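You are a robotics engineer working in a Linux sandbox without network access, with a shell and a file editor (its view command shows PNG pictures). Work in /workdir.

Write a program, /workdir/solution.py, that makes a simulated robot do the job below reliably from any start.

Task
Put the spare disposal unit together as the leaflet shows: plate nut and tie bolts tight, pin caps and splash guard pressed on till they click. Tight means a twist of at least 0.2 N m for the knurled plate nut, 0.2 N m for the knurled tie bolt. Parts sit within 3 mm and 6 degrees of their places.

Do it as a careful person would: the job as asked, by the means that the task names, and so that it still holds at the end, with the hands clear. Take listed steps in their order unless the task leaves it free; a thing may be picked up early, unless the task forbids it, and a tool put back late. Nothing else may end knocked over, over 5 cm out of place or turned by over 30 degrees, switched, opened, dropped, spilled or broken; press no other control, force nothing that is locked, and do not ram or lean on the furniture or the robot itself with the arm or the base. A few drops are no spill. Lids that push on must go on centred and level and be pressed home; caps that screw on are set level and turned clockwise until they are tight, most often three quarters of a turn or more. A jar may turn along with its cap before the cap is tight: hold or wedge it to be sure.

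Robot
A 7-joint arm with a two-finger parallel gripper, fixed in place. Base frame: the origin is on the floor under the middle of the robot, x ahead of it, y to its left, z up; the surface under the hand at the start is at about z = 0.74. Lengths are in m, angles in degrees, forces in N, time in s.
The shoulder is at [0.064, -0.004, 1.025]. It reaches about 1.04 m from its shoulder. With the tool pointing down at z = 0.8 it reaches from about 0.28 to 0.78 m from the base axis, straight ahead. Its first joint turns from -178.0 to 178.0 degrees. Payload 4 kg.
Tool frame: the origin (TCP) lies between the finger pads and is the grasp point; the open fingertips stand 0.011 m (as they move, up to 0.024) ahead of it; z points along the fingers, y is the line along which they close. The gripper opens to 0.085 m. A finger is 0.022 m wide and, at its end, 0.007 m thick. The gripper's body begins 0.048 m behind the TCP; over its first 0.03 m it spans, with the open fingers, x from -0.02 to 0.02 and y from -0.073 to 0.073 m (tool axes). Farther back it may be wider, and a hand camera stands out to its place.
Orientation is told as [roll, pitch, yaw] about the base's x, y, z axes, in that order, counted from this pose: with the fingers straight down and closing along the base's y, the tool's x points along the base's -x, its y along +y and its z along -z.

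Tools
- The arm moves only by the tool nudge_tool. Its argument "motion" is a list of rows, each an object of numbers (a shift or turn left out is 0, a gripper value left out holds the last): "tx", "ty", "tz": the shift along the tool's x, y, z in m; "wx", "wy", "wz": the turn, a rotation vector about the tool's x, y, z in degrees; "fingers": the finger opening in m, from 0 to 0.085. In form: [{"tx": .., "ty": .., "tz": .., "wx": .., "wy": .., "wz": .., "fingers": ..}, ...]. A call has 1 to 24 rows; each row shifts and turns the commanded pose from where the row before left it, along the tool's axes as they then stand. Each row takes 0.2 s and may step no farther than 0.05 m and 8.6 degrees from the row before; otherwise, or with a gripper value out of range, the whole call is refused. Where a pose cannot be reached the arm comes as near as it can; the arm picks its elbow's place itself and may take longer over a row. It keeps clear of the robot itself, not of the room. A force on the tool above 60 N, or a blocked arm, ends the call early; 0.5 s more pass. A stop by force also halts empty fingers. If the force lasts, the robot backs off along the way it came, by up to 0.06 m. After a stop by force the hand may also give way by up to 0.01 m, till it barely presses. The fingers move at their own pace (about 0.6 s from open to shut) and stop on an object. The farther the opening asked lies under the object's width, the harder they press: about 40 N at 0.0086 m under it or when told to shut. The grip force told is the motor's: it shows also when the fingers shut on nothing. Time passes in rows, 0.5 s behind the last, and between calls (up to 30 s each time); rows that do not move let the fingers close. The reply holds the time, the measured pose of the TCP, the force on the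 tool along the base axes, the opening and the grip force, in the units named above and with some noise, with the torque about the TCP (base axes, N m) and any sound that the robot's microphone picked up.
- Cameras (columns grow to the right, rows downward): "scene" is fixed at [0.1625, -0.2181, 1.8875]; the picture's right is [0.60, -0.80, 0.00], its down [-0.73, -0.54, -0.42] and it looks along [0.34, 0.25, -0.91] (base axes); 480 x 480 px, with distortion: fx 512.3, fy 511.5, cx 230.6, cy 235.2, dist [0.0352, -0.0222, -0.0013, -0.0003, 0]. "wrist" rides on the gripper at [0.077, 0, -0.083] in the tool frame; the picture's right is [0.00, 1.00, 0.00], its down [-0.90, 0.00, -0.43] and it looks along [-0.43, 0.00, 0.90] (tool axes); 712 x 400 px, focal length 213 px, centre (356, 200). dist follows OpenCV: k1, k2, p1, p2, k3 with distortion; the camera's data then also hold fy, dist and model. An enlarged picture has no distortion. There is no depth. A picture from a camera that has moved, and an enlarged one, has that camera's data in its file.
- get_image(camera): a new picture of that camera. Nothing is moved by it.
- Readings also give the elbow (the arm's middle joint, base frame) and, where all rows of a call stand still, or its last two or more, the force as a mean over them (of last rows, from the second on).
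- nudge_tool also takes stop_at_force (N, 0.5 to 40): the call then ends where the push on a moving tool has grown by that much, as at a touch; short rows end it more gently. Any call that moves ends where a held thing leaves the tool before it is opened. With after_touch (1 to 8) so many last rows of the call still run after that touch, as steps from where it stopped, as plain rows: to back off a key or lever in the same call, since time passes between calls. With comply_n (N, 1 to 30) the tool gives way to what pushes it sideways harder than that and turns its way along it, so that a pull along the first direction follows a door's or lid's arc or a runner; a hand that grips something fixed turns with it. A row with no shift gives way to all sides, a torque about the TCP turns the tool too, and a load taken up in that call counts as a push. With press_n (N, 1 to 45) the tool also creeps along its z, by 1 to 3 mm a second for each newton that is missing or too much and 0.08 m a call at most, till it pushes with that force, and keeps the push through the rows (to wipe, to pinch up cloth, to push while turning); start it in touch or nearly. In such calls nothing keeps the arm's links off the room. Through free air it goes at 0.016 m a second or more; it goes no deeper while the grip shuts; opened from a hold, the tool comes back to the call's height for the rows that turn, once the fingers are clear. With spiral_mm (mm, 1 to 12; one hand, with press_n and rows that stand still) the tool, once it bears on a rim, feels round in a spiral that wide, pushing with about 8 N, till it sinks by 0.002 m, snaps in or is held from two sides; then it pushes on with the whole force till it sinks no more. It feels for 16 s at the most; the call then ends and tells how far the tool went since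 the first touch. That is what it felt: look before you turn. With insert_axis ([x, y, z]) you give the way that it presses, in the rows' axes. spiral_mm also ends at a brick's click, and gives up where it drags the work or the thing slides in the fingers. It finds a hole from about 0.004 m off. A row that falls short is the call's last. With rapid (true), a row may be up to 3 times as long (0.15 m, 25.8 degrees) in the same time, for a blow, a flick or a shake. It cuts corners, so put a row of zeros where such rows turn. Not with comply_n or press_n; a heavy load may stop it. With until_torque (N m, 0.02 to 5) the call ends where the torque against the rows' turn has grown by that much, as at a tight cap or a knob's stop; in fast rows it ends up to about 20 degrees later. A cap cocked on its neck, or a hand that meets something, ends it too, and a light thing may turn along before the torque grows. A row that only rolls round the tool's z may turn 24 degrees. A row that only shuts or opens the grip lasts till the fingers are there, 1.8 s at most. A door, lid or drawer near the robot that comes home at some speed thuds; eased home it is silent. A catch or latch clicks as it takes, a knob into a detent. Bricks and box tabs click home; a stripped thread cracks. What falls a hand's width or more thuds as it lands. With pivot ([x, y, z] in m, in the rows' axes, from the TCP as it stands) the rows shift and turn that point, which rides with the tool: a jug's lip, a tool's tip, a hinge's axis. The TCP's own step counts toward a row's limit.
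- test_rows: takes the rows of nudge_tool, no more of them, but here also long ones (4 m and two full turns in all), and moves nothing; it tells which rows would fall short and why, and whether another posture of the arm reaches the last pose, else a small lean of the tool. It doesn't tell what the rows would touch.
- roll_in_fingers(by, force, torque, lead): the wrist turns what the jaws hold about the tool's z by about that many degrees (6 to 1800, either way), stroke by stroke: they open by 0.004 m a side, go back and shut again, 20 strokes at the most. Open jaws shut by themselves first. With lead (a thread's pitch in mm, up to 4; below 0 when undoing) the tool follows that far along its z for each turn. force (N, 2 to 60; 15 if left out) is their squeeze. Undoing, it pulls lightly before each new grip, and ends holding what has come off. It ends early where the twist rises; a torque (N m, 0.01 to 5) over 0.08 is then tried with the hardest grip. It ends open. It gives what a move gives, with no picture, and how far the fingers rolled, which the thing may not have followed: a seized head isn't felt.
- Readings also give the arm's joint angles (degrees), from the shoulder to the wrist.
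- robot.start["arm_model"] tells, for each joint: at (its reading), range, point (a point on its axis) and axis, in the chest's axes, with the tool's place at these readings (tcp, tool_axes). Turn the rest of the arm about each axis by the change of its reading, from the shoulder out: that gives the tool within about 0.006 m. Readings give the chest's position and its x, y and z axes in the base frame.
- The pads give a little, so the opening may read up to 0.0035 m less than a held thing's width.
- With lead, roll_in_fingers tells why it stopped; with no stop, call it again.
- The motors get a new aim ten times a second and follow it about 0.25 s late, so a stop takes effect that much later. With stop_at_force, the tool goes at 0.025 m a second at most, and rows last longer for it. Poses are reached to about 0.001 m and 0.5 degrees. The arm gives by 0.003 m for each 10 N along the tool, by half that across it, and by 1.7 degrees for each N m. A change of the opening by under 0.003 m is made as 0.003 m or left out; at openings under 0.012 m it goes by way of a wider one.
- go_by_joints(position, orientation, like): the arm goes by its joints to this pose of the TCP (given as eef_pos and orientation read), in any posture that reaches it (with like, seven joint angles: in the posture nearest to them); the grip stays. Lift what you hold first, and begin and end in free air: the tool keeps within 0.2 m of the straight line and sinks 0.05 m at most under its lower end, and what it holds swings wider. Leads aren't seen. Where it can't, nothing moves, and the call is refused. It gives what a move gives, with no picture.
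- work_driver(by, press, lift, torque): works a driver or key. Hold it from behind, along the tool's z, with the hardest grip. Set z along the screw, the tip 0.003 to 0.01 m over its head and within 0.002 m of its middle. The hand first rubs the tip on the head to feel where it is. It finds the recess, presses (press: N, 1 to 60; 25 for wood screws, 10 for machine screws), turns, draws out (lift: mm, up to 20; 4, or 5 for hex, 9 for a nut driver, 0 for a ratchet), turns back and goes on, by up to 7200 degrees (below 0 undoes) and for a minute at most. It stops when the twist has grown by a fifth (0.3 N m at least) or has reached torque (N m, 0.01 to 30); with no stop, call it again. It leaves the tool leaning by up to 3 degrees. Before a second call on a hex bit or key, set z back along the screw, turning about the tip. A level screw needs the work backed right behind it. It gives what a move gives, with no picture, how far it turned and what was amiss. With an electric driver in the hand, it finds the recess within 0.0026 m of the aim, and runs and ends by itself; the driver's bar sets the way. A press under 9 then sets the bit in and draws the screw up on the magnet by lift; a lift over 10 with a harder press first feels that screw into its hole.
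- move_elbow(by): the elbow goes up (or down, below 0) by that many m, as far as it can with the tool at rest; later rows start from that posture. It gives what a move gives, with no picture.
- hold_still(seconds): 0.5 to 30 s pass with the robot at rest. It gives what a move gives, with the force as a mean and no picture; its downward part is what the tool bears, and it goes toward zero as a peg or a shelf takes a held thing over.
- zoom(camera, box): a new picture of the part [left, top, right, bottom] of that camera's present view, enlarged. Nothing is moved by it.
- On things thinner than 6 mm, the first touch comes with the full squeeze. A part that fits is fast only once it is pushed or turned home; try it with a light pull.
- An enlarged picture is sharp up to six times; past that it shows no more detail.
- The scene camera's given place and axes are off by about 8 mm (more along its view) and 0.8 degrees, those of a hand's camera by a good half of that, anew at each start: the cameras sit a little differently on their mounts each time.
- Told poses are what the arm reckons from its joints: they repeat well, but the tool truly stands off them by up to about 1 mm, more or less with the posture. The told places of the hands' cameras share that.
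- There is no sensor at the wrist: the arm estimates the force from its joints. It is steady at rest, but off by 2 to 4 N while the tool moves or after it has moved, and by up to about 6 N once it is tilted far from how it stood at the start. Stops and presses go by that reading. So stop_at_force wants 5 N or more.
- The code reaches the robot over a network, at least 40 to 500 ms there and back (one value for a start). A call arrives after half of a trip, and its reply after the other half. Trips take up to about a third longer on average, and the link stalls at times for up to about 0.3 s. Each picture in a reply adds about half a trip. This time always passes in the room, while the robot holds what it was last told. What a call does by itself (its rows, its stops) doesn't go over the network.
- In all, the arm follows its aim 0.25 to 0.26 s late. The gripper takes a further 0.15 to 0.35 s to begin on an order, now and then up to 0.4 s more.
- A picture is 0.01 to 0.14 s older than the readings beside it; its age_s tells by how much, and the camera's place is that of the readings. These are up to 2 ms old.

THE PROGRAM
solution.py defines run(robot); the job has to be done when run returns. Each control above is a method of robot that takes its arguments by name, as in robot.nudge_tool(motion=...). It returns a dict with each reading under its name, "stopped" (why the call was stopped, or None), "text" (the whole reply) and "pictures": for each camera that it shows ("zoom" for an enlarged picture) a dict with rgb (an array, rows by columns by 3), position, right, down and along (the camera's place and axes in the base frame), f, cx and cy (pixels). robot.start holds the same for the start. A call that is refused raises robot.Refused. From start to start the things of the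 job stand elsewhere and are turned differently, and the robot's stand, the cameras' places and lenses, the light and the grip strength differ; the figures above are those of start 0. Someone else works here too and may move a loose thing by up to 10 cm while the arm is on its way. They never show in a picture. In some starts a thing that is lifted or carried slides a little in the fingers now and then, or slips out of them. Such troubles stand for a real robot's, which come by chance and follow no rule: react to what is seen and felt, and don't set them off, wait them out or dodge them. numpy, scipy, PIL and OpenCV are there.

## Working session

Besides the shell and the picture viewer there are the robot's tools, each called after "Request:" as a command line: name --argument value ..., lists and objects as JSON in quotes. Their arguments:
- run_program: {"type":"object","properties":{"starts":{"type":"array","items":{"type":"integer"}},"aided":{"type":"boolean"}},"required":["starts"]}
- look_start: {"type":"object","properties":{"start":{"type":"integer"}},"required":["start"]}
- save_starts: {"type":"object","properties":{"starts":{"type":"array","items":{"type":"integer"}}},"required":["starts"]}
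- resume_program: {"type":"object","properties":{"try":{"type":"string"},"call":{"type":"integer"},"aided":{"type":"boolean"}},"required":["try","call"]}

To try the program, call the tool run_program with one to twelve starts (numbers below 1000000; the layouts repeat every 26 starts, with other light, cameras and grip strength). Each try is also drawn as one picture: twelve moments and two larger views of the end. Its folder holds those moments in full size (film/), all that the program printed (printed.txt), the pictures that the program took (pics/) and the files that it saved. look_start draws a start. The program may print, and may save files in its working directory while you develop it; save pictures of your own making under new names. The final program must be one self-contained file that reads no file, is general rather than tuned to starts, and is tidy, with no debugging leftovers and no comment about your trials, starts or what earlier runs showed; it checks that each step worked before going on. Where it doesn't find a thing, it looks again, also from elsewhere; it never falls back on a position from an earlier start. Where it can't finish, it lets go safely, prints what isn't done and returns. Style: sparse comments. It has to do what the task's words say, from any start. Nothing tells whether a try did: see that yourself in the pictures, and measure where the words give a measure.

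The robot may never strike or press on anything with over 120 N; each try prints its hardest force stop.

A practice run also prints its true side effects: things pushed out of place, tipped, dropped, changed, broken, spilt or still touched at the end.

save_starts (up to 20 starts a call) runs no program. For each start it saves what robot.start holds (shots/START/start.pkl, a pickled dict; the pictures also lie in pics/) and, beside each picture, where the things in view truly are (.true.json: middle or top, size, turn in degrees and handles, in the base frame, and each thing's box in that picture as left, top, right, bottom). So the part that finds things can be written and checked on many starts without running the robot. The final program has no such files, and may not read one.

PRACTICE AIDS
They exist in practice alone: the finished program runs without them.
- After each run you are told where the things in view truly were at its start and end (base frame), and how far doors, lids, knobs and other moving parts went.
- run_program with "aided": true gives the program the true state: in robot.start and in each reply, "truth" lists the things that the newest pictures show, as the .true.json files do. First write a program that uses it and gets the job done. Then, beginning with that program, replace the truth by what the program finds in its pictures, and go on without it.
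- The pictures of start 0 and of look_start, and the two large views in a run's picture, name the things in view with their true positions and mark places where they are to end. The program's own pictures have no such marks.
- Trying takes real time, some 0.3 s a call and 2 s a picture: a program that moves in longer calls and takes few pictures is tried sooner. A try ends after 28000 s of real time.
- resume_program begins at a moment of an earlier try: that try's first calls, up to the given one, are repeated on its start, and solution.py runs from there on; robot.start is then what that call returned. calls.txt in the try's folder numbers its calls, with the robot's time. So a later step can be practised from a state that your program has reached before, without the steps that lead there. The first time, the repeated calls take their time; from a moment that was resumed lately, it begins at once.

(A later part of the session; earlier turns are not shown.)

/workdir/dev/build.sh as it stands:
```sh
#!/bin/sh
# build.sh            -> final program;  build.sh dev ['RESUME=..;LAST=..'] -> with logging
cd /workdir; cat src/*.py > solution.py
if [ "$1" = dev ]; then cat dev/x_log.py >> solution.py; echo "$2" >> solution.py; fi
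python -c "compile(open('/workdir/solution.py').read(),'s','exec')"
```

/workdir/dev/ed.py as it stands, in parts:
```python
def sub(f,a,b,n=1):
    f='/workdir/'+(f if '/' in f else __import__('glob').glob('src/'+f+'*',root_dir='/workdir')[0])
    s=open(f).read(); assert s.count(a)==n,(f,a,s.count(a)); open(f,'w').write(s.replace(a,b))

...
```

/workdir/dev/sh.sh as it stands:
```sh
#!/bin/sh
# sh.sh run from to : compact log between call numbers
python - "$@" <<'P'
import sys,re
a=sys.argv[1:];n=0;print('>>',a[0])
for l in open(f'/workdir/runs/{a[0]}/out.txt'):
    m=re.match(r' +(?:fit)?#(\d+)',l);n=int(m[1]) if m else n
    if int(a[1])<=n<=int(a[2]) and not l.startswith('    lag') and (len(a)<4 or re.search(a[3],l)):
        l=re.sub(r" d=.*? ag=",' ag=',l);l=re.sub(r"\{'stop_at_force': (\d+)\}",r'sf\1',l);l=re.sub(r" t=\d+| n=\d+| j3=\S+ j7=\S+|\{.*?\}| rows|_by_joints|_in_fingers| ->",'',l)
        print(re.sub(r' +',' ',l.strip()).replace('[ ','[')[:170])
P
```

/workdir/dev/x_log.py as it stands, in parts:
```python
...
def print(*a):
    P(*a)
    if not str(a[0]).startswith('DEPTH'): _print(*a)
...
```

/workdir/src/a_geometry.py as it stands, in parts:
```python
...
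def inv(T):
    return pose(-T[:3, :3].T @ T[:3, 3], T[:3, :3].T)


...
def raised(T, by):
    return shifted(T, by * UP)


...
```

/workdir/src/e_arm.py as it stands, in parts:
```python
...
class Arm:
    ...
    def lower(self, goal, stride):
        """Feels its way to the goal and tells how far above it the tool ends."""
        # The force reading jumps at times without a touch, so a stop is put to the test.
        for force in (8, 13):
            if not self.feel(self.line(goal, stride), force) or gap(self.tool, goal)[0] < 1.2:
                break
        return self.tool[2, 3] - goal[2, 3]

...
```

```bash
cd /workdir; diff -r src keep/src_033 && echo same; sed -n '/def reach_head/,/def leave_head/p' src/h_job.py; cat dev/ed.py; grep -h "roll_in_fingers" runs/032_start22/out.txt | cut -c1-220 | sed -n 6,40p
```

```text
same
    def reach_head(self, kind, place):
        """Brings the open fingers over the knurled head of a nut or a bolt."""
        arm, grip, site = self.arm, PARTS[kind].grips[0], self.site(kind, place)
        if not self.occupant(kind, site):
            self.install(kind, place)
        thing = self.occupant(kind, site)
        thing.T = raised(seat_of(site), height_over(thing, site))
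        goal = self.easiest(takes(thing, grip, [0]), 18, grip.width + 12, thing, lambda T: abs(arm.joints(T)[6]) / 100)
        self.travel(raised(goal, 18), grip.width + 10)
        self.grasp = inv(goal) @ thing.T
        return thing, site

    def turn_head(self, thing, site, by, twist):
        """Tells how far the fingers rolled, and the twist that stopped them, if any."""
        arm, pitch, width = self.arm, PITCH[thing.kind], PARTS[thing.kind].grips[0].width
        if arm.opening < width + 6:
            arm.grip(width + 10)
        arm.lower(thing.T @ inv(self.grasp), 5)
        reply = arm.call("roll_in_fingers", by=by, torque=twist, lead=pitch)
        arm.aim, rolled, stopped = arm.tool, reply.get("fingers rolled", 0.0), reply["stopped"] or ""
        thing.T = raised(thing.T, -np.clip(height_over(thing, site), 0, pitch * rolled / 360))
        if "torque asked for" not in stopped:
            twist = max(map(float, re.findall(r"([\d.]+) N m", stopped)), default=0.0)
        return rolled, twist

    def leave_head(self, thing, site):
def sub(f,a,b,n=1):
    f='/workdir/'+(f if '/' in f else __import__('glob').glob('src/'+f+'*',root_dir='/workdir')[0])
    s=open(f).read(); assert s.count(a)==n,(f,a,s.count(a)); open(f,'w').write(s.replace(a,b))

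def cut(f,a,b,new):
    import glob
    f=glob.glob('/workdir/src/'+f+'*')[0];s=open(f).read();i=s.index(a);j=s.index(b,i) if b else len(s);old=s[i:j]
    open(f,'w').write(s[:i]+new+s[j:]);return old
   #461 t=1072 roll_in_fingers {'by': 1800, 'torque': 0.35, 'lead': 1.0} -> [615.  -69.2 939.2] F[-0.9, 1.2, 1.1] w=37.6/0 j3=45 j7=-167 fingers rolled: 900.0| strokes: 6  
   #462 t=1144 roll_in_fingers {'by': 1248.0, 'torque': 0.35, 'lead': 1.0} -> [615.5 -69.2 936.8] F[0.2, 0.0, 1.6] w=37.6/0 j3=46 j7=-167 fingers rolled: 900.0| strokes: 6  
   #463 t=1176 roll_in_fingers {'by': 348.0, 'torque': 0.35, 'lead': 1.0} -> [615.3 -69.1 936.4] F[0.4, 0.8, 0.3] w=37.6/0 j3=43 j7=-156 fingers rolled: 348.0| strokes: 3  
   #471 t=1257 roll_in_fingers {'by': 1800, 'torque': 0.35, 'lead': 1.0} -> [615.8  69.4 939.9] F[0.7, 2.2, -0.2] w=37.6/0 j3=43 j7=-167 fingers rolled: 900.0| strokes: 6  
   #472 t=1328 roll_in_fingers {'by': 1248.0, 'torque': 0.35, 'lead': 1.0} -> [615.6  69.5 938.5] F[-1.5, -1.3, 0.1] w=37.6/0 j3=43 j7=-167 fingers rolled: 900.0| strokes: 6  
   #473 t=1360 roll_in_fingers {'by': 348.0, 'torque': 0.35, 'lead': 1.0} -> [615.7  69.3 937.9] F[0.3, 0.9, -0.7] w=37.6/0 j3=40 j7=-157 fingers rolled: 348.0| strokes: 3  
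   #482 t=1444 roll_in_fingers {'by': 1800, 'torque': 0.35, 'lead': 1.0} -> [495.6  -0.4 939.6] F[0.2, 1.9, 0.9] w=37.6/0 j3=83 j7=-175 fingers rolled: 940.0| strokes: 6  
   #483 t=1504 roll_in_fingers {'by': 1208.0, 'torque': 0.35, 'lead': 1.0} -> [495.6  -0.7 938.3] F[0.2, -0.5, 0.8] w=37.6/0 j3=84 j7=-176 fingers rolled: 720.0| strokes: 5  
   #484 t=1549 roll_in_fingers {'by': 488.0, 'torque': 0.35, 'lead': 1.0} -> [496.2  -0.1 937. ] F[-2.1, -0.2, 1.2] w=37.6/0 j3=60 j7=-139 fingers rolled: 488.0| strokes: 4  
   #493 t=1582 roll_in_fingers {'by': 180, 'torque': 0.45, 'lead': 1.0} -> [615.8 -69.3 935.8] F[1.8, -0.4, 2.8] w=37.6/0 j3=8 j7=-31 fingers rolled: 42.0| strokes: 2| stopped: the twist at the wrist rose to the torque a
   #494 t=1617 roll_in_fingers {'by': 540, 'torque': 0.35, 'lead': 1.0} -> [615.6 -69.1 936.2] F[-0.3, 1.8, 0.9] w=37.6/0 j3=1 j7=-4 fingers rolled: 151.0| strokes: 5| stopped: the twist at the wrist rose to the torque a
   #502 t=1640 roll_in_fingers {'by': 180, 'torque': 0.45, 'lead': 1.0} -> [614.7  69.5 937.4] F[-2.6, 1.6, -1.0] w=36.7/0 j3=2 j7=-16 fingers rolled: 37.0| strokes: 2| stopped: the twist at the wrist rose to the torque 
   #503 t=1668 roll_in_fingers {'by': 540, 'torque': 0.35, 'lead': 1.0} -> [615.   69.4 937.9] F[0.9, 2.5, -0.4] w=37.6/0 j3=2 j7=-18 fingers rolled: 177.0| strokes: 4| stopped: the twist at the wrist rose to the torque 
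   #511 t=1690 roll_in_fingers {'by': 180, 'torque': 0.45, 'lead': 1.0} -> [495.5  -0.2 937.6] F[0.5, -1.4, 0.3] w=37.6/0 j3=1 j7=-3 fingers rolled: 36.0| strokes: 2| stopped: the twist at the wrist rose to the torque as
   #512 t=1702 roll_in_fingers {'by': 540, 'torque': 0.35, 'lead': 1.0} -> [495.6  -0.2 937.7] F[-1.9, -0.8, 0.0] w=37.6/0 j3=1 j7=-4 fingers rolled: 1.0| strokes: 2| stopped: the twist at the wrist rose to the torque as
   #520 t=1730 roll_in_fingers {'by': 180, 'torque': 0.45, 'lead': 1.0} -> [616.7 -69.6 935.7] F[-1.3, 1.8, 0.6] w=37.6/0 j3=55 j7=-175 fingers rolled: 180.0| strokes: 3  
   #521 t=1786 roll_in_fingers {'by': 540, 'torque': 0.35, 'lead': 1.0} -> [615.8 -69.4 935.6] F[-0.3, 0.7, -0.9] w=37.6/0 j3=14 j7=-35 fingers rolled: 190.0| strokes: 6| stopped: the twist at the wrist rose to the torqu
   #529 t=1808 roll_in_fingers {'by': 180, 'torque': 0.45, 'lead': 1.0} -> [615.6  69.2 937.1] F[2.0, -0.5, -1.1] w=37.6/0 j3=4 j7=-21 fingers rolled: 1.0| strokes: 2| stopped: the twist at the wrist rose to the torque a
   #530 t=1852 roll_in_fingers {'by': 540, 'torque': 0.35, 'lead': 1.0} -> [615.6  69.3 937.6] F[1.7, 1.7, 0.5] w=37.6/0 j3=0 j7=-8 fingers rolled: 161.0| strokes: 6| stopped: the twist at the wrist rose to the torque as
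```

```bash
cd /workdir/dev; export PYTHONPATH=.:$PYTHONPATH; python - <<'E'
from ed import *
sub('h_','''        arm.lower(thing.T @ inv(self.grasp), 5)
''','''        if abs(rise := (thing.T @ inv(self.grasp))[2, 3] - arm.aim[2, 3]) > 1.5:
            arm.lower(raised(arm.aim, rise), 5)
''')
E
./sh.sh 033_start113 45 75 | cut -c1-150; ./sh.sh 033_start114 180 200 | cut -c1-150
```

```text
>> 033_start113
#45 2 [625.7 49.8 900.8] F[-0.7, -1.5, -1.0] w=28.7/11
fit#46 check_grasp seal [625.07 49. 875.71] tilt 0.5 yaw -14.9 ag=0.84
fit#46 check_grasp seal [625.05 48.98 875.67] tilt 0.6 yaw -14.9 ag=0.84
#47 2 sf8 [625.6 51.1 893.4] F[-1.0, -2.7, 0.5] w=28.7/11
fit#48 check_grasp seal [625.28 50. 868.4 ] tilt 0.4 yaw -14.9 ag=0.85
fit#48 check_grasp seal [625.29 50.01 868.41] tilt 0.4 yaw -14.9 ag=0.85
fit#49 sight motor [625.69 49.95 739.96] tilt 0.0 yaw -89.8 ag=0.84
#50 2 [625.6 50.9 890.2] F[-1.2, -1.4, -0.3] w=28.7/10
#51 6 sf8 [625.8 50.7 879.9] F[-4.3, -1.4, -0.1] w=28.7/10
#52 15 sf8 [627.1 51.5 852.7] F[-2.5, 0.6, 1.2] w=28.1/7
DEPTH seal [1.15 0.86 2.06]
#53 6 [626.9 51. 896.3] F[-1.5, -0.1, 0.3] w=27.5/7
#54 1 sf8 [627.1 50.9 893.5] F[-1.2, -0.7, 1.1] w=27.5/8
fit#55 check_grasp seal [624.86 49.3 867.77] tilt 0.5 yaw -14.9 ag=0.48
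fit#55 check_grasp seal [625.12 48.93 870.17] tilt 10.5 yaw -15.3 ag=0.86
fit#56 sight motor [625.55 50.19 739.81] tilt 0.0 yaw -89.8 ag=0.85
#57 3 [625.2 49.2 887.7] F[-1.1, -1.9, 0.9] w=27.5/8
#58 6 sf8 [625.2 49.3 883.4] F[-2.5, -1.8, 1.8] w=27.5/7 stopped in row 6 (force) STOP
#59 4 sf13 [624.9 49.3 876.9] F[-1.5, -1.1, 1.4] w=27.5/7
#60 15 sf8 [625. 49.1 850.7] F[-1.4, -1.3, 6.1] w=27.5/7
DEPTH seal [0.39 -0.11 2.46]
#61 6 [624.6 49.1 893.4] F[-1.7, -1.0, 0.4] w=27.5/7
TROUBLE in install the hand has no room there
== recover (call 61, real 536)
#62 2 [624.7 48.9 898.4] F[-0.5, -0.5, -1.1] w=27.5/7
== set_down (call 62, real 538)
TROUBLE in set_down the hand has no room there
== set_down (call 62, real 540)
#63 2 [624.6 48.8 924.6] F[-1.0, -1.4, 0.6] w=27.5/7
#64 go [647.2 107.8 920.1] F[-0.1, -1.1, -0.2] w=27.5/7
#65 go [625.1 170.6 925.4] F[-0.2, -1.3, 0.7] w=27.5/7
#66 5 [625.1 169.8 813.3] F[-0.1, -1.4, 1.7] w=27.5/6
#67 11 sf8 [624.3 169.5 770.4] F[-1.2, -1.8, 0.5] w=27.5/7
#68 1 f=38.0 [624.2 169.5 770.4] F[-1.2, -1.8, 0.6] w=38.3/0
#69 4 [624.6 169.5 805.9] F[-1.9, -2.7, 0.3] w=38.3/0
== install seal (call 69, real 554)
plan seal [620. 164. 740.] tilt 0.0 yaw 60.0 pick lean 0 q=[16. 54. 0. 75. 0. 51. 74.] place lean 0 q=[5. 45. 0. 76. -0. 59. 85.] 1.1s
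#70 3 f=40.0 [624.6 169. 865.5] F[-0.7, -2.0, 0.1] w=38.3/0
#71 go [620. 164.5 865.1] F[-0.9, -1.5, 0.7] w=38.3/0
#72 3 [619.5 163.6 810.5] F[-0.9, -0.1, -0.1] w=38.3/0
fit#73 confirm seal [619.14 161.8 739.96] tilt 0.0 yaw 60.0 ag=0.84
sure 0.84
#74 2 [619.2 161.6 797.3] F[-0.1, -1.8, 0.5] w=38.3/0
#75 7 sf8 [619.1 161.3 764.7] F[-0.1, -1.6, -0.1] w=38.3/0
>> 033_start114
#180 2 [576.9 80.6 884.4] F[2.1, -0.3, -0.1] w=26.7/33
#181 11 sf8 [577.2 80.8 863.5] F[2.8, 2.5, 1.9] w=26.7/33
DEPTH lug [0.29 0.2 0.03]
#182 1 f=34.8 [577.7 79.8 863.6] F[1.8, -0.5, 0.0] w=34.4/0
#183 4 [576.9 80. 899.3] F[0.6, -1.3, -2.3] w=34.4/0
fit#184 inspect lug [577. 80.23 836.77] tilt 0.4 yaw 87.0 ag=0.94
truth []
== install cap (call 184, real 993)
plan cap [573.68 161.07 740. ] tilt 0.0 yaw 0.0 pick lean 0 q=[17. 49. 0. 86. -0. 45. 73.] place lean 0 q=[2. 37. 0. 87. -0. 56. 70.] 0.7s
#185 2 f=24.0 [577. 80. 925.] F[2.4, -2.0, 0.2] w=24.5/0
#186 go [573.2 161.3 925.2] F[0.6, -1.2, -2.0] w=24.5/0
#187 5 [574.2 161. 812.4] F[0.4, -2.0, 1.5] w=24.5/0
fit#188 confirm cap [574.23 161.77 740.04] tilt 0.0 yaw 0.0 ag=0.78
sure 0.77
#189 2 [574. 162.2 799.5] F[1.9, -2.2, 0.8] w=24.5/0
#190 7 sf8 [574.5 161.8 766.9] F[0.9, -0.1, 1.9] w=24.5/0
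#191 1 f=5.0 [574.6 161.8 767.3] F[1.0, 0.0, 2.0] w=4.7/0
TROUBLE in install the fingers did not close on it
== recover (call 191, real 1007)
#192 1 f=12.7 [574.6 161.8 767.3] F[1.0, -0.1, 2.0] w=12.7/0
#193 4 [573.7 161.7 807.6] F[1.6, 0.5, -2.5] w=12.7/0
== install cap (call 193, real 1008)
plan cap [709.64 428.05 740. ] tilt 0.0 yaw 0.0 pick lean 15 q=[30. 73. 0. 33. -8. 62. 33.] place lean 15 q=[-7. 35. 0. 92. -19. 51. 91.] 0.4s
#194 3 f=24.0 [574.3 161.8 865.3] F[1.2, -1.1, -0.2] w=23.6/0
#195 go [670.8 288.4 866.1] F[1.3, -1.4, -1.7] w=23.6/0
#196 go [708.6 425.1 864.6] F[0.7, -2.4, -1.3] w=23.6/0
#197 3 [708.2 425.1 815.3] F[0.6, -0.4, -1.9] w=23.6/0
fit#198 confirm cap [709.84 428.68 739.51] tilt 0.0 yaw 0.0 ag=0.81
sure 0.81
#199 2 [708.6 426.8 801.6] F[1.7, -1.0, -1.2] w=23.6/0
#200 7 sf8 [708.5 426.5 769.6] F[1.3, -1.1, 1.6] w=23.6/0
```

```bash
cd /workdir/dev; ./sh.sh 033_start107 262 375 '==|plan|TROUBLE|sure|block|force' | cut -c1-150; ./sh.sh 033_start110 300 400 '==|plan|TROUBLE|sure|block|force' | cut -c1-150
```

```text
>> 033_start107
#265 9 sf8 [591. 19.8 938.8] F[0.2, -0.4, -1.9] w=6.5/28
== install bolt (call 268, real 1095)
plan bolt None 0.0s
== regrasp bolt (call 268, real 1095)
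fit#273 confirm block [510.04 -209.99 739.96] tilt 0.0 yaw 73.0 ag=0.91
sure 0.91
plan bolt None 0.0s
plan bolt None 0.0s
plan bolt None 0.0s
plan bolt [539.8 -120.49 742.58] tilt 82.6 yaw -29.7 pick lean 3 q=[-17. 54. 0. 74. -1. 54. -13.] place lean 3 q=[16. 46. 0. 93. -1. 43. -16.] 0.9s
sure 0.65
#279 7 sf8 [610.4 -160.6 767.2] F[-1.5, 0.3, 0.4] w=35.2/0
== set_down (call 281, real 1120)
#285 12 sf8 [533.6 143.9 768.9] F[-0.4, 0.2, 0.7] w=24.8/28
plan bolt [452.18 144. 742.59] tilt 82.6 yaw -0.0 pick lean 27 q=[20. 62. 0. 60. 4. 84. 154.] place lean 60 q=[-31. 38. 0. 112. -98. 50. -35.] 0.1s
sure 0.75
#294 7 sf8 [539.4 156.7 773.4] F[-3.3, 1.8, 0.5] w=33.7/0
#303 5 sf8 [646.1 -78.7 1015.2] F[-3.2, -4.4, -0.5] w=24.8/23
#307 6 sf8 [646.8 -80.4 988.6] F[-2.0, -4.8, 0.4] w=24.8/24
#308 22 sf8 [646.5 -80.4 944.5] F[-1.1, -5.2, -0.1] w=24.8/24
#310 1 sf8 [646.7 -81.3 941.6] F[0.2, -4.9, 0.4] w=24.8/23
#314 4 sf8 [647.4 -80.8 933.5] F[0.9, -4.0, 2.7] w=24.8/24
== install bolt (call 317, real 1195)
plan bolt None 0.6s
== regrasp bolt (call 317, real 1195)
fit#323 confirm block [510.37 -210.74 739.71] tilt 0.0 yaw 72.8 ag=0.91
sure 0.91
plan bolt None 0.5s
plan bolt None 0.4s
plan bolt None 0.4s
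plan bolt None 0.7s
plan bolt None 1.1s
== draw_out bolt (call 323, real 1215)
sure 0.53
#329 15 sf8 [573. -164.4 768.8] F[-1.4, -0.3, 1.6] w=31.6/0
== set_down (call 331, real 1237)
#335 12 sf8 [659.1 -168.3 773.3] F[-1.9, -0.5, 0.5] w=24.5/28
TROUBLE in draw_out it had to be moved first
TROUBLE in regrasp it had to be moved first
TROUBLE in install it had to be moved first
== recover (call 337, real 1245)
== install bolt (call 339, real 1246)
plan bolt [503.71 -367.35 742.57] tilt 82.6 yaw -154.9 pick lean 23 q=[-60. 50. 0. 90. -34. 43. 111.] place lean 60 q=[33. 59. 0. 61. 56. 89. 55.] 0.2
sure 0.76
#346 7 sf8 [428. -403.6 770.5] F[-0.7, -1.5, 1.7] w=35.2/0
#354 5 sf8 [660.9 85.3 1012.8] F[-5.1, -2.1, 4.4] w=24.8/27
#358 6 sf8 [660.9 85.1 986. ] F[-4.2, -2.6, 3.7] w=24.8/28
#359 22 sf8 [661.4 85.4 943.3] F[-2.2, -3.3, 4.6] w=24.8/27
#361 1 sf8 [661.6 85.2 940.1] F[-1.2, -2.6, 5.8] w=24.8/27
#365 4 sf8 [662.3 83.8 931.1] F[-7.0, -2.3, 11.1] w=24.8/28
== install bolt (call 368, real 1319)
== search bolt (call 368, real 1319)
sure 0.76
plan bolt None 0.7s
== regrasp bolt (call 374, real 1336)
>> 033_start110
#300 3 sf8 [614.6 101. 957.3] F[-1.4, -1.0, -0.4] w=6.5/36 stops so far: 1, the hardest at 60 N
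#304 9 sf8 [615. 100.1 938.4] F[-0.1, -0.3, 0.4] w=6.5/35 stops so far: 1, the hardest at 60 N
== install bolt (call 307, real 1231)
plan bolt None 0.5s
== regrasp bolt (call 307, real 1231)
fit#313 confirm block [425.05 -94.46 740.04] tilt 0.0 yaw 96.5 ag=0.90
sure 0.90
plan bolt [407.06 100.13 742.57] tilt 82.6 yaw -57.3 pick lean 23 q=[-6. 44. 0. 107. -24. 47. 148.] place lean 60 q=[30. 53. 0. 118. 63. 64. 9.] 0.1s
sure 0.56
#319 7 sf8 [439.5 50. 768.5] F[-1.6, -1.3, 1.1] w=15.6/0 stops so far: 1, the hardest at 60 N
#327 24 sf8 [423.1 -76.8 890.2] F[4.1, -4.8, 1.6] w=5.6/34 stops so far: 1, the hardest at 60 N
#328 6 sf8 [422.6 -76.3 860.6] F[2.6, -1.8, 0.7] w=5.6/33 stops so far: 1, the hardest at 60 N
fit#330 sight block [425.32 -94.51 739.36] tilt 0.0 yaw 96.5 ag=0.77
#332 16 sf8 [422.8 -76.7 810.9] F[2.5, -1.9, 2.1] w=5.6/34 stops so far: 1, the hardest at 60 N
plan bolt [425.32 -94.51 745.36] tilt 0.0 yaw -85.0 pick lean 0 q=[-15. 26. 0. 116. -0. 38. 20.] place lean 0 q=[3. 38. 0. 72. -0. 70. 27.] 2.1s
sure 0.54
#341 7 sf8 [424.2 -99.9 845. ] F[1.1, -2.1, 1.3] w=36.0/0 stops so far: 1, the hardest at 60 N
#349 5 sf8 [614.7 31.8 1023.9] F[1.3, -1.4, 0.2] w=24.8/36 stops so far: 1, the hardest at 60 N
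#353 6 sf8 [614.7 31.5 997.9] F[0.3, -1.3, 0.0] w=24.8/35 stops so far: 1, the hardest at 60 N
#354 22 sf8 [614.7 31.3 955.7] F[0.2, -3.3, -1.1] w=24.8/35 stops so far: 1, the hardest at 60 N
#356 1 sf8 [614.3 30.7 952.6] F[1.1, -2.5, 0.0] w=24.8/36 stops so far: 1, the hardest at 60 N
#360 4 sf8 [614.2 29.9 941.3] F[-1.8, -2.2, -0.6] w=24.8/36 stops so far: 1, the hardest at 60 N
== install bolt (call 363, real 1324)
plan bolt None 0.1s
== regrasp bolt (call 363, real 1324)
fit#369 confirm block [424.95 -94.73 739.69] tilt 0.0 yaw 96.6 ag=0.87
sure 0.84
plan bolt None 0.1s
plan bolt None 0.0s
plan bolt None 0.0s
plan bolt None 0.6s
plan bolt None 0.7s
== draw_out bolt (call 369, real 1340)
sure 0.77
#375 15 sf8 [374.9 -56.8 769. ] F[0.4, -1.3, 0.0] w=31.6/0 stops so far: 1, the hardest at 60 N
== set_down (call 377, real 1359)
#381 12 sf8 [554.2 -90.7 770.4] F[-0.7, -2.3, -0.9] w=19.6/36 stops so far: 1, the hardest at 60 N
TROUBLE in draw_out it had to be moved first
TROUBLE in regrasp it had to be moved first
TROUBLE in install it had to be moved first
== recover (call 383, real 1367)
== install bolt (call 385, real 1368)
plan bolt [468.65 -213.4 742.58] tilt 82.6 yaw -155.8 pick lean 23 q=[-53. 39. 0. 121. -58. 26. 132.] place lean 60 q=[45. 53. 0. 74. 57. 83. 50.] 0.1
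sure 0.86
#392 7 sf8 [391.4 -249.2 769.7] F[1.1, -2.2, 0.8] w=34.8/0 stops so far: 1, the hardest at 60 N
```

```bash
cd /workdir; python - <<'E'
import glob,re,numpy as np
n=0
for f in sorted(glob.glob('runs/*/out.txt')):
    L=re.findall(r'sight motor \[([^\]]*)\].*? ag=([\d.]+)',open(f).read())
    if not L: continue
    n+=1
    P=np.array([[float(x) for x in p.split()] for p,_ in L]);a=np.array([float(x) for _,x in L])
    if np.ptp(P,axis=0).max()>2 or a.min()<0.5: print(f,len(L),np.ptp(P,axis=0).round(1),np.sort(a)[:4])
print(n)
E
cat src/c_fit.py
```

```text
runs/018_start18/out.txt 10 [1.  1.2 1.3] [0.   0.61 0.76 0.77]
runs/020_start44/out.txt 9 [0.7 1.  1.3] [0.44 0.73 0.82 0.83]
runs/020_start6/out.txt 8 [0.5 0.3 0.3] [0.   0.82 0.87 0.88]
runs/021_start14/out.txt 9 [0.3 0.3 0.9] [0.   0.09 0.83 0.87]
runs/021_start17/out.txt 9 [0.6 0.4 0.3] [0.   0.86 0.87 0.87]
runs/021_start28/out.txt 23 [0.8 0.7 0.6] [0.43 0.44 0.47 0.5 ]
runs/022_start62/out.txt 9 [0.3 1.1 0.9] [0.34 0.34 0.35 0.35]
runs/023_start79/out.txt 15 [0.5 0.6 0.9] [0.   0.85 0.86 0.86]
runs/032_start22/out.txt 10 [0.4 0.4 0.8] [0.   0.82 0.87 0.88]
runs/032_start54/out.txt 9 [0.6 0.4 1.1] [0.   0.73 0.8  0.81]
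runs/032_start59/out.txt 10 [0.6 0.5 0.9] [0.   0.86 0.86 0.87]
runs/032_start92/out.txt 10 [1.8 1.3 1.7] [0.   0.7  0.72 0.75]
runs/032_start96/out.txt 12 [0.6 0.6 0.8] [0.   0.   0.75 0.79]
runs/033_start107/out.txt 13 [1.4 0.6 1.1] [0.07 0.12 0.15 0.21]
runs/033_start110/out.txt 9 [0.6 0.2 0.4] [0.   0.72 0.74 0.81]
runs/033_start111/out.txt 11 [0.5 0.6 0.5] [0.15 0.72 0.87 0.87]
86
# ---------------------------------------------------------------- fitting shapes to pictures

def camera_pose(picture):
    R = np.column_stack([picture["right"], picture["down"], picture["along"]])
    return pose(1000 * np.asarray(picture["position"]), Rotation.from_matrix(R).as_matrix())


def sample(image, uv):
    uv = np.asarray(uv, np.float32)
    return cv2.remap(image, uv[..., 0], uv[..., 1], cv2.INTER_LINEAR, borderMode=cv2.BORDER_REPLICATE)


def edge_field(tone):
    """Doubled edge direction at each pixel, of unit length where the edge is crisp."""
    gx, gy = (cv2.Sobel(tone, cv2.CV_32F, *order, scale=1 / 8) for order in ((1, 0), (0, 1)))
    xx, yy, xy = (gx * gx).sum(2), (gy * gy).sum(2), (gx * gy).sum(2)
    return np.dstack([xx - yy, 2 * xy]) / (xx + yy + 0.2 ** 2)[..., None]


def doubled(normals):
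    return np.c_[normals[:, 0] ** 2 - normals[:, 1] ** 2, 2 * normals[:, 0] * normals[:, 1]]


class View:
    """A picture, its camera, and the things that are known to stand in its way."""

    def __init__(self, picture, correction=np.eye(4), tool=None, screens=()):
        self.rgb = np.asarray(picture["rgb"], np.uint8)
        self.f, self.centre = picture["f"], np.array([picture["cx"], picture["cy"]]) - 0.5
        self.told = camera_pose(picture)
        self.camera = self.told @ correction
        self.tool, self.screens = tool, list(screens)
        self.tone = cv2.GaussianBlur(np.sqrt(self.rgb.astype(np.float32) + 8), (0, 0), 0.8)
        self.field = edge_field(self.tone)

    def project(self, points):
        q = apply(inv(self.camera), points)
        return self.f * q[..., :2] / np.maximum(q[..., 2:], 1.0) + self.centre

    def covers(self, uv, margin=3):
        return ((uv > margin) & (uv < np.array(self.rgb.shape[1::-1]) - 1 - margin)).all(-1)

    def on_level(self, uv, z):
        """Where the rays of these pixels meet the level z."""
        uv = np.asarray(uv, float)
        rays = np.concatenate([(uv - self.centre) / self.f, np.ones_like(uv[..., :1])], -1) @ self.camera[:3, :3].T
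        return self.camera[:3, 3] + rays * (z - self.camera[2, 3]) / rays[..., 2:]

    def screened(self, points):
        eye, hidden = self.camera[:3, 3], np.zeros(len(points), bool)
        rays = unit(points - eye)
        for shape, T, grow in self.screens:
            middle, radius = apply(T, shape.ball[0]) - eye, shape.ball[1] + 2
            near = ~hidden & (middle @ middle - (rays @ middle) ** 2 < radius ** 2)
            if near.any():
                hidden[near] = shape.hides(apply(inv(T), points[near]), apply(inv(T), eye), grow)
        return hidden

    def outline(self, shape, T):
        """The visible edge points of a shape: places, pixels and normals in the picture."""
        eye = apply(inv(T), self.camera[:3, 3])
        local, tangents = shape.edges(eye)
        points = apply(T, local)
        uv = self.project(points)
        keep = self.covers(uv) & ~shape.hides(local, eye, -0.15) & ~self.screened(points)
        along = unit(self.project(points + 0.1 * tangents @ T[:3, :3].T) - uv)
        return points[keep], uv[keep], (along[:, ::-1] * [1, -1])[keep]

    def unexplained(self):
        """A copy of the view without the edges of the known things."""
        view, known = copy.copy(self), np.zeros(self.rgb.shape[:2], np.uint8)
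        for shape, T, _ in self.screens[1:]:
            view.screens = [s for s in self.screens if s[1] is not T]
            points, uv, normals = view.outline(shape, T)
            half = normals[:, ::-1] * [1, -1] * self.f * shape.spacing / np.linalg.norm(T[:3, 3] - self.camera[:3, 3])
            cv2.polylines(known, np.round(np.stack([uv - half, uv + half], 1)).astype(np.int32), False, 1, 4)
        view.screens, view.field = self.screens, self.field * (1 - known)[..., None]
        return view

    def contrast(self, uv, normals, reach):
        """Edge strength at each pixel step from -reach to reach along the normals."""
        lines = uv[:, None] + normals[:, None] * np.arange(-reach - 0.5, reach + 1)[:, None]
        aside = (normals[:, ::-1] * [1, -1])[:, None]
        profile = sum(sample(self.tone, lines + s * aside) for s in (-1.5, 0, 1.5)) / 3
        return np.linalg.norm(np.diff(profile, axis=1), axis=2)

    def match(self, uv, normals, reach):
        """Offset and firmness of the likeliest edge near each predicted pixel."""
        g = self.contrast(uv, normals, reach + 4)
        a, b, c = g[:, 3:-5], g[:, 4:-4], g[:, 5:-3]
        crisp = (b - 0.8 * np.minimum(g[:, :-8], g[:, 8:])).clip(0) * ((b >= a) & (b > c))
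        firm = crisp ** 2 / (crisp ** 2 + 0.16 ** 2)
        steps = np.arange(-reach, reach + 1)
        rows = np.arange(len(uv))
        best = (firm * crisp ** 0.25 * np.exp(-1.5 * (steps / reach) ** 2)).argmax(1)
        a, b, c = a[rows, best], b[rows, best], c[rows, best]
        return steps[best] + np.clip(0.5 * (c - a) / (2 * b - a - c + 1e-6), -0.5, 0.5), firm[rows, best]

    def slopes(self, points, normals):
        """Pixels along the normal for each mm that a point moves."""
        q = apply(inv(self.camera), points)
        return self.f / q[:, 2:] * np.c_[normals, -(normals * q[:, :2]).sum(1) / q[:, 2]] @ self.camera[:3, :3].T


def nudged(T, step, pivot):
    """T shifted by step[:3] and turned by step[3:] about the pivot."""
    R = rot(step[3:])
    return pose(pivot + step[:3] - R @ pivot, R) @ T


def edge_equations(view, shape, T, reach):
    """Edge points, their slopes, how far off they are seen, and their weights."""
    points, uv, normals = view.outline(shape, T)
    if len(points) < 8:
        return points[:0], points[:0], np.zeros(0), np.zeros(0)
    offsets, firm = view.match(uv, normals, reach)
    weights = firm / (1 + (3 * offsets / reach) ** 2) ** 2 * min(1.0, 100 / len(points))
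    return points, view.slopes(points, normals), offsets, weights


def edges_seen(view, shape, T, within=None):
    """The normals of a shape's visible edges, and how firmly each shows within so many pixels or a third of a mm."""
    within = within or max(1.5, 0.35 * view.f / np.linalg.norm(T[:3, 3] - view.camera[:3, 3]))
    _, uv, normals = view.outline(shape, T)
    if len(uv) < 12:
        return normals, np.zeros(len(uv))
    offsets, firm = view.match(uv, normals, math.ceil(within))
    return normals, firm * (np.abs(offsets) < within)


def shown(view, shape, T, within=None):
    """The share of a shape's visible edges that show in the picture."""
    seen = edges_seen(view, shape, T, within)[1]
    return float(seen.sum()) / max(len(seen), 60)


def evidence(view, shape, T):
    """As shown, but low unless the edges of every direction show."""
    normals, seen = edges_seen(view, shape, T)
    shares = np.linalg.solve(normals.T @ normals + np.eye(2), normals.T @ (normals * seen[:, None]))
    return min(seen.sum() / max(len(seen), 60), np.linalg.eigvals(shares).real.min() + 0.1)


def lattice(span, step, axes):
    steps = np.arange(-round(span / step), round(span / step) + 1) * step
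    return np.array(list(itertools.product(steps, repeat=len(axes)))) @ axes


def agreement(view, shape, poses, shifts, step, most=250):
    """How well each pose, at each shift, lies on the picture's edges."""
    scores, field = np.zeros((len(poses), len(shifts))), None
    for row, T in zip(scores, poses):
        points, uv, normals = view.outline(shape, T)
        if len(points) < 16:
            continue
        some = slice(None, None, len(uv) // most + 1)
        q = np.float32(apply(inv(view.camera), points[some])) + np.float32(shifts @ view.camera[:3, :3])[:, None]
        if field is None:
            field = cv2.GaussianBlur(view.field, (0, 0), max(0.6 * step * view.f / float(q[..., 2].mean()), 0.5))
        moved = view.f * q[..., :2] / q[..., 2:] + np.float32(view.centre)
        row += sample(field, moved).reshape(len(shifts), -1) @ doubled(normals[some]).ravel() / (moved.shape[1] + 20)
    return scores


def scan(view, shape, poses, span, step, plane=np.eye(3)[:2]):
    """The best of these poses, each tried at shifts of up to span in that plane."""
    shifts = lattice(span, step, plane)
    scores = agreement(view, shape, poses, shifts, step)
    row, column = np.unravel_index(scores.argmax(), scores.shape)
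    return shifted(poses[row], shifts[column]) if scores.max() > 0 else poses[0]


def fit(views, shape, T, sigma, reaches=(6, 4, 3, 2, 2), axes=np.eye(3), pivot=None):
    """Pulls a pose onto the edges; sigma tells how freely it shifts and turns along the axes."""
    pivot = T[:3, 3] if pivot is None else pivot
    stiffness = np.diag(1 / np.square(np.maximum(sigma, 1e-4)))
    total = np.zeros(6)
    for reach in reaches:
        H, g = stiffness.copy(), -stiffness @ total
        for view in views:
            points, slopes, offsets, weights = edge_equations(view, shape, T, reach)
            J = np.c_[slopes @ axes, np.radians(np.cross(points - pivot, slopes)) @ axes]
            H += J.T @ (J * weights[:, None])
            g += J.T @ (weights * offsets)
        step = np.linalg.solve(H, g)
        total += step
        T = nudged(T, np.r_[axes @ step[:3], axes @ step[3:]], pivot)
        pivot = pivot + axes @ step[:3]
    return T


def solve_mount(views, sightings):
    """The hand camera's true offset and the motor's pose, from where each view saw it."""
    correction, T = np.eye(4), sightings[0]
    marks = np.array([polar(60, a, 105) for a in EARS])
    seen = [apply(inv(v.camera) @ S, marks) for v, S in zip(views, sightings)]
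    T = pose([*T[:2, 3], TABLE], rotz(bearing(T[:, 0])))
    stiffness = np.diag(1 / np.square([6, 6, 6, 0.6, 0.6, 0.6, 50, 50, 0.4, 1e-3, 1e-3, 20]))
    for reach in (0, 0, 0, 7, 5, 3, 2, 2, 2):
        H = stiffness.copy()
        g = -stiffness @ np.r_[correction[:3, 3], rotvec(correction[:3, :3]), 0, 0, T[2, 3] - TABLE, 0, 0, 0]
        for view, local in zip(views, seen):
            view.camera = view.told @ correction
            if reach:
                points, slopes, offsets, weights = edge_equations(view, SHAPES["motor"], T, reach)
            else:
                points, slopes = np.repeat(apply(T, marks), 3, axis=0), np.tile(np.eye(3), (3, 1))
                offsets, weights = (apply(view.camera, local) - apply(T, marks)).ravel(), np.ones(9)
            R, eye = view.camera[:3, :3], view.camera[:3, 3]
            J = np.c_[-slopes @ R, -np.radians(np.cross(points - eye, slopes)) @ R,
                      slopes, np.radians(np.cross(points - T[:3, 3], slopes))]
            Hv, gv = J.T @ (J * weights[:, None]), J.T @ (weights * offsets)
            # Each view may be off by itself, as the arm's reckoning is.
            own = Hv[:, :6] @ np.linalg.inv(Hv[:6, :6] + np.diag(1 / np.square([0.25] * 3 + [0.05] * 3)))
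            H += Hv - own @ Hv[:6]
            g += gv - own @ gv[:6]
        step = np.linalg.solve(H, g)
        correction = correction @ pose(step[:3], rot(step[3:6]))
        T = nudged(T, step[6:], T[:3, 3])
    return correction, T
```

```bash
cd /workdir; ls runs/033_start113 | grep state; dev/build.sh dev 'RESUME="/workdir/runs/033_start113/state131.pkl";LAST=5'
```

```text
state110.pkl
state131.pkl
state34.pkl
state90.pkl
```

Request:
resume_program --try "033_start113" --call 131

```text
start 113: the program ran to its end; ended at 505 s after 21 calls; force stops 0; side effects: none; picture: runs/034_start113/film.png
truly, at the start (base frame, m): shaft seal middle [0.573, 0.191, 0.744], turned -129.0 degrees; turning plate middle [0.468, 0.128, 0.751], turned -1.0 degrees; swivel lug middle [0.515, 0.21, 0.745], turned 80.0 degrees; swivel lug middle [0.461, 0.0, 0.745], turned -169.0 degrees; slotted ring middle [0.586, 0.497, 0.757], turned 0.0 degrees; green gasket middle [0.635, 0.33, 0.755], turned -60.0 degrees; black hopper middle [0.783, -0.178, 0.783], turned 7.0 degrees; mounting ring middle [0.507, -0.379, 0.744], turned -97.0 degrees; knurled plate nut middle [0.463, 0.374, 0.75], turned -2.0 degrees; splash guard middle [0.669, -0.345, 0.748], turned -68.0 degrees; red pin cap middle [0.43, 0.414, 0.745], turned -115.0 degrees; red pin cap middle [0.525, 0.38, 0.745], turned -98.0 degrees; knurled tie bolt middle [0.503, 0.015, 0.748], turned 175.0 degrees; knurled tie bolt middle [0.457, -0.388, 0.752], turned -2.0 degrees; knurled tie bolt middle [0.405, -0.311, 0.748], turned 166.0 degrees; bolt block middle [0.48, -0.15, 0.76], turned -90.0 degrees
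truly, at the end (base frame, m): turning plate middle [0.626, 0.05, 0.844], turned -90.0 degrees; swivel lug middle [0.515, 0.21, 0.745], turned 80.0 degrees; swivel lug middle [0.461, 0.0, 0.745], turned -169.0 degrees; slotted ring middle [0.586, 0.497, 0.757], turned 0.0 degrees; green gasket middle [0.635, 0.33, 0.755], turned -60.0 degrees; black hopper middle [0.783, -0.178, 0.783], turned 7.0 degrees; mounting ring middle [0.507, -0.379, 0.744], turned -97.0 degrees; knurled plate nut middle [0.625, 0.05, 0.859], turned -66.0 degrees; splash guard middle [0.669, -0.345, 0.748], turned -68.0 degrees; red pin cap middle [0.43, 0.414, 0.745], turned -115.0 degrees; red pin cap middle [0.525, 0.38, 0.745], turned -98.0 degrees; knurled tie bolt middle [0.503, 0.015, 0.748], turned 175.0 degrees; knurled tie bolt middle [0.457, -0.388, 0.752], turned -2.0 degrees; knurled tie bolt middle [0.405, -0.311, 0.748], turned 166.0 degrees; disposal unit motor middle [0.611, 0.045, 0.802], turned -90.0 degrees; bolt block middle [0.48, -0.15, 0.76], turned -90.0 degrees
```

```bash
cd /workdir; cut -c1-250 runs/034_start113/out.txt; sed -n '/roll_in/p' runs/033_start109/out.txt | head -20 | cut -c1-260
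```

```text
   #132 t=282 hold_still {'seconds': 0.5} -> [625.7  49.7 924.5] F[-1.8, -1.5, -0.8] w=33.9/0 j3=0 j7=-49   
== screw_in nut (call 132, real 153)
   #133 t=283 2 rows f=36.0  -> [625.4  49.6 928.4] F[-0.4, -1.2, -1.1] w=37.1/0 j3=0 j7=-49   
   #134 t=286 go_by_joints  -> [625.6  50.3 928.9] F[-1.0, -1.4, 0.0] w=37.1/0 j3=-2 j7=-5   
   #135 t=288 2 rows  -> [625.3  50.4 908.2] F[-1.2, -1.5, -0.6] w=37.1/0 j3=-1 j7=-6   
   #136 t=289 4 rows {'stop_at_force': 8} -> [625.6  50.  890.4] F[0.5, -1.7, 0.8] w=37.1/0 j3=-1 j7=-6   
   #137 t=353 roll_in_fingers {'by': 1800, 'torque': 0.45, 'lead': 1.5} -> [625.   50.2 887.1] F[-1.9, -1.4, 0.5] w=38.9/0 j3=43 j7=-162 fingers rolled: 900.0| strokes: 6  
   #138 t=425 roll_in_fingers {'by': 1248.0, 'torque': 0.45, 'lead': 1.5} -> [624.9  50.7 884.6] F[-0.7, -2.1, 1.1] w=39.1/0 j3=44 j7=-163 fingers rolled: 900.0| strokes: 6  
   #139 t=426 1 rows {'stop_at_force': 8} -> [624.8  50.5 882.4] F[-1.6, -1.8, 1.1] w=39.1/0 j3=44 j7=-163   
   #140 t=458 roll_in_fingers {'by': 348.0, 'torque': 0.45, 'lead': 1.5} -> [624.9  50.4 881.3] F[-0.2, -1.1, 0.3] w=39.1/0 j3=41 j7=-152 fingers rolled: 348.0| strokes: 3  
   #141 t=459 1 rows f=38.0  -> [624.9  50.4 881.3] F[-0.2, -1.1, 0.2] w=39.1/0 j3=41 j7=-152   
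   #142 t=461 4 rows  -> [624.8  50.3 917.3] F[0.1, -1.2, 0.6] w=39.1/0 j3=42 j7=-153   
 fit#143 inspect nut [624.65  50.15 849.95] tilt 0.3 yaw -89.8 d=[-0.41  0.06  0.63] tool d=[ 0.39  0.13 -0.64] r=[-0.18  0.25 -0.  ] ag=0.71 n=222 
 truth []
== tighten nut (call 143, real 309)
   #144 t=464 2 rows f=36.0  -> [625.1  50.8 940.1] F[-0.9, -1.8, 0.4] w=36.0/0 j3=43 j7=-154   
   #145 t=472 go_by_joints  -> [625.8  50.1 940. ] F[-1.9, -1.1, 0.5] w=36.0/0 j3=1 j7=-4   
   #146 t=474 3 rows  -> [625.9  50.2 899.8] F[-1.4, -2.4, 1.2] w=36.0/0 j3=1 j7=-4   
   #147 t=475 4 rows {'stop_at_force': 8} -> [625.6  50.2 881.5] F[-1.4, -2.0, 0.5] w=36.0/0 j3=1 j7=-4   
   #148 t=489 roll_in_fingers {'by': 180, 'torque': 0.45, 'lead': 1.5} -> [625.9  49.8 882.3] F[-0.8, -1.4, 1.1] w=39.7/0 j3=10 j7=-36 fingers rolled: 21.0| strokes: 2| stopped: the twist at the wrist rose to the torque asked for STOP 
   #149 t=501 roll_in_fingers {'by': 540, 'torque': 0.32, 'lead': 1.5} -> [625.6  50.  882.5] F[-0.9, -0.9, 1.0] w=38.3/0 j3=11 j7=-39 fingers rolled: 2.0| strokes: 2| stopped: the twist at the wrist rose to the torque asked for STOP 
   #150 t=502 1 rows f=38.0  -> [625.6  50.  882.5] F[-1.0, -0.9, 1.0] w=38.3/0 j3=11 j7=-39   
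   #151 t=504 4 rows  -> [625.4  50.  917.5] F[0.2, -1.7, -0.4] w=38.3/0 j3=11 j7=-40   
 fit#152 inspect nut [625.79  49.66 849.17] tilt 0.7 yaw -89.8 d=[-0.27  0.07 -0.15] tool d=[-0.24  0.12  0.15] r=[-0.22  0.67 -0.  ] ag=0.71 n=222 
 truth []
END real 340.87791657447815 cpu 1.36963616
   #101 t=253 roll_in_fingers {'by': 1800, 'torque': 0.45, 'lead': 1.5} -> [ 512.7 -371.   885.5] F[0.1, 0.7, 0.6] w=38.8/0 j3=48 j7=-161 fingers rolled: 900.0| strokes: 6  
   #103 t=272 roll_in_fingers {'by': 1248.0, 'torque': 0.45, 'lead': 1.5} -> [ 519.7 -345.7  876.1] F[-1.1, 0.5, 1.4] w=0.0/33 j3=80 j7=-0 fingers rolled: 0.0| strokes: 0| stopped: the grip shut on nothing STOP 
   #114 t=348 roll_in_fingers {'by': np.float64(784.1162231455455), 'torque': 0.45, 'lead': 1.5} -> [ 512.7 -370.9  883.2] F[-0.1, 1.5, -0.6] w=38.8/0 j3=22 j7=-59 fingers rolled: 784.0| strokes: 6  
   #122 t=367 roll_in_fingers {'by': 180, 'torque': 0.45, 'lead': 1.5} -> [ 512.3 -370.7  882.3] F[-0.8, 1.1, 0.4] w=38.4/0 j3=47 j7=-161 fingers rolled: 180.0| strokes: 2  
   #124 t=387 roll_in_fingers {'by': 540, 'torque': 0.32, 'lead': 1.5} -> [ 514.1 -345.6  870.9] F[-1.0, 1.5, -0.8] w=0.0/33 j3=81 j7=-0 fingers rolled: 0.0| strokes: 0| stopped: the grip shut on nothing STOP 
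   #127 t=430 roll_in_fingers {'by': 540, 'torque': 0.32, 'lead': 1.5} -> [ 515.5 -370.   880.1] F[-0.3, 0.7, -0.8] w=39.1/0 j3=45 j7=-22 fingers rolled: 382.0| strokes: 5| stopped: the twist at the wrist rose to the torque asked for STOP 
   #137 t=445 roll_in_fingers {'by': 180, 'torque': 0.45, 'lead': 1.5} -> [ 511.8 -370.4  894.4] F[-1.8, 1.6, 0.5] w=0.0/32 j3=1 j7=10 fingers rolled: 0.0| strokes: 0| stopped: the jaws are shut, and hold nothing STOP 
   #140 t=449 roll_in_fingers {'by': 540, 'torque': 0.32, 'lead': 1.5} -> [ 512.8 -370.8  895.3] F[-1.7, 0.8, -0.6] w=0.0/34 j3=1 j7=10 fingers rolled: 0.0| strokes: 0| stopped: the jaws are shut, and hold nothing STOP 
   #143 t=454 roll_in_fingers {'by': 540, 'torque': 0.32, 'lead': 1.5} -> [ 511.8 -370.1  895.1] F[-0.4, 0.6, -0.1] w=0.0/33 j3=1 j7=10 fingers rolled: 0.0| strokes: 0| stopped: the jaws are shut, and hold nothing STOP 
   #146 t=458 roll_in_fingers {'by': 540, 'torque': 0.26, 'lead': 1.5} -> [ 511.8 -370.1  895. ] F[-1.0, 0.4, -0.3] w=0.0/34 j3=1 j7=10 fingers rolled: 0.0| strokes: 0| stopped: the jaws are shut, and hold nothing STOP 
   #149 t=463 roll_in_fingers {'by': 540, 'torque': 0.26, 'lead': 1.5} -> [ 512.7 -370.4  894.9] F[-1.4, 0.7, -0.4] w=0.0/34 j3=1 j7=10 fingers rolled: 0.0| strokes: 0| stopped: the jaws are shut, and hold nothing STOP 
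   #159 t=479 roll_in_fingers {'by': 180, 'torque': 0.45, 'lead': 1.5} -> [ 512.2 -370.   894.6] F[-1.8, 0.9, 0.0] w=0.0/34 j3=-1 j7=54 fingers rolled: 0.0| strokes: 0| stopped: the jaws are shut, and hold nothing STOP 
   #162 t=483 roll_in_fingers {'by': 540, 'torque': 0.32, 'lead': 1.5} -> [ 512.  -371.4  894.7] F[-2.3, 1.5, 0.2] w=0.0/34 j3=-1 j7=54 fingers rolled: 0.0| strokes: 0| stopped: the jaws are shut, and hold nothing STOP 
   #165 t=488 roll_in_fingers {'by': 540, 'torque': 0.32, 'lead': 1.5} -> [ 512.3 -370.3  894.5] F[-1.1, 2.1, -0.4] w=0.0/34 j3=-1 j7=54 fingers rolled: 0.0| strokes: 0| stopped: the jaws are shut, and hold nothing STOP 
   #168 t=493 roll_in_fingers {'by': 540, 'torque': 0.26, 'lead': 1.5} -> [ 511.7 -370.1  894.9] F[-1.1, 1.3, -0.6] w=0.0/34 j3=-1 j7=54 fingers rolled: 0.0| strokes: 0| stopped: the jaws are shut, and hold nothing STOP 
   #171 t=497 roll_in_fingers {'by': 540, 'torque': 0.26, 'lead': 1.5} -> [ 512.6 -370.3  894.8] F[-1.9, 0.2, 0.6] w=0.0/34 j3=-1 j7=54 fingers rolled: 0.0| strokes: 0| stopped: the jaws are shut, and hold nothing STOP 
   #181 t=525 roll_in_fingers {'by': 180, 'torque': 0.45, 'lead': 1.5} -> [ 515.6 -369.3  881.4] F[-1.4, 1.1, -0.8] w=38.4/0 j3=-1 j7=94 fingers rolled: 41.0| strokes: 2| stopped: the twist at the wrist rose to the torque asked for STOP 
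   #183 t=537 roll_in_fingers {'by': 540, 'torque': 0.32, 'lead': 1.5} -> [ 514.3 -371.2  881.6] F[-1.1, 0.7, -0.2] w=38.4/0 j3=-2 j7=96 fingers rolled: 1.0| strokes: 2| stopped: the twist at the wrist rose to the torque asked for STOP 
   #193 t=559 roll_in_fingers {'by': 180, 'torque': 0.45, 'lead': 1.5} -> [ 512.2 -370.7  893.1] F[-0.6, 2.0, 0.3] w=0.0/34 j3=2 j7=-95 fingers rolled: 0.0| strokes: 0| stopped: the grip shut on nothing STOP 
   #196 t=563 roll_in_fingers {'by': 540, 'torque': 0.32, 'lead': 1.5} -> [ 512.1 -370.9  893.1] F[-1.8, 1.0, -0.5] w=0.0/34 j3=2 j7=-95 fingers rolled: 0.0| strokes: 0| stopped: the jaws are shut, and hold nothing STOP 
```

```bash
cd /workdir; dev/build.sh dev; rm -rf keep/src_035; cp -r src keep/src_035
```

```text
(no output)
```

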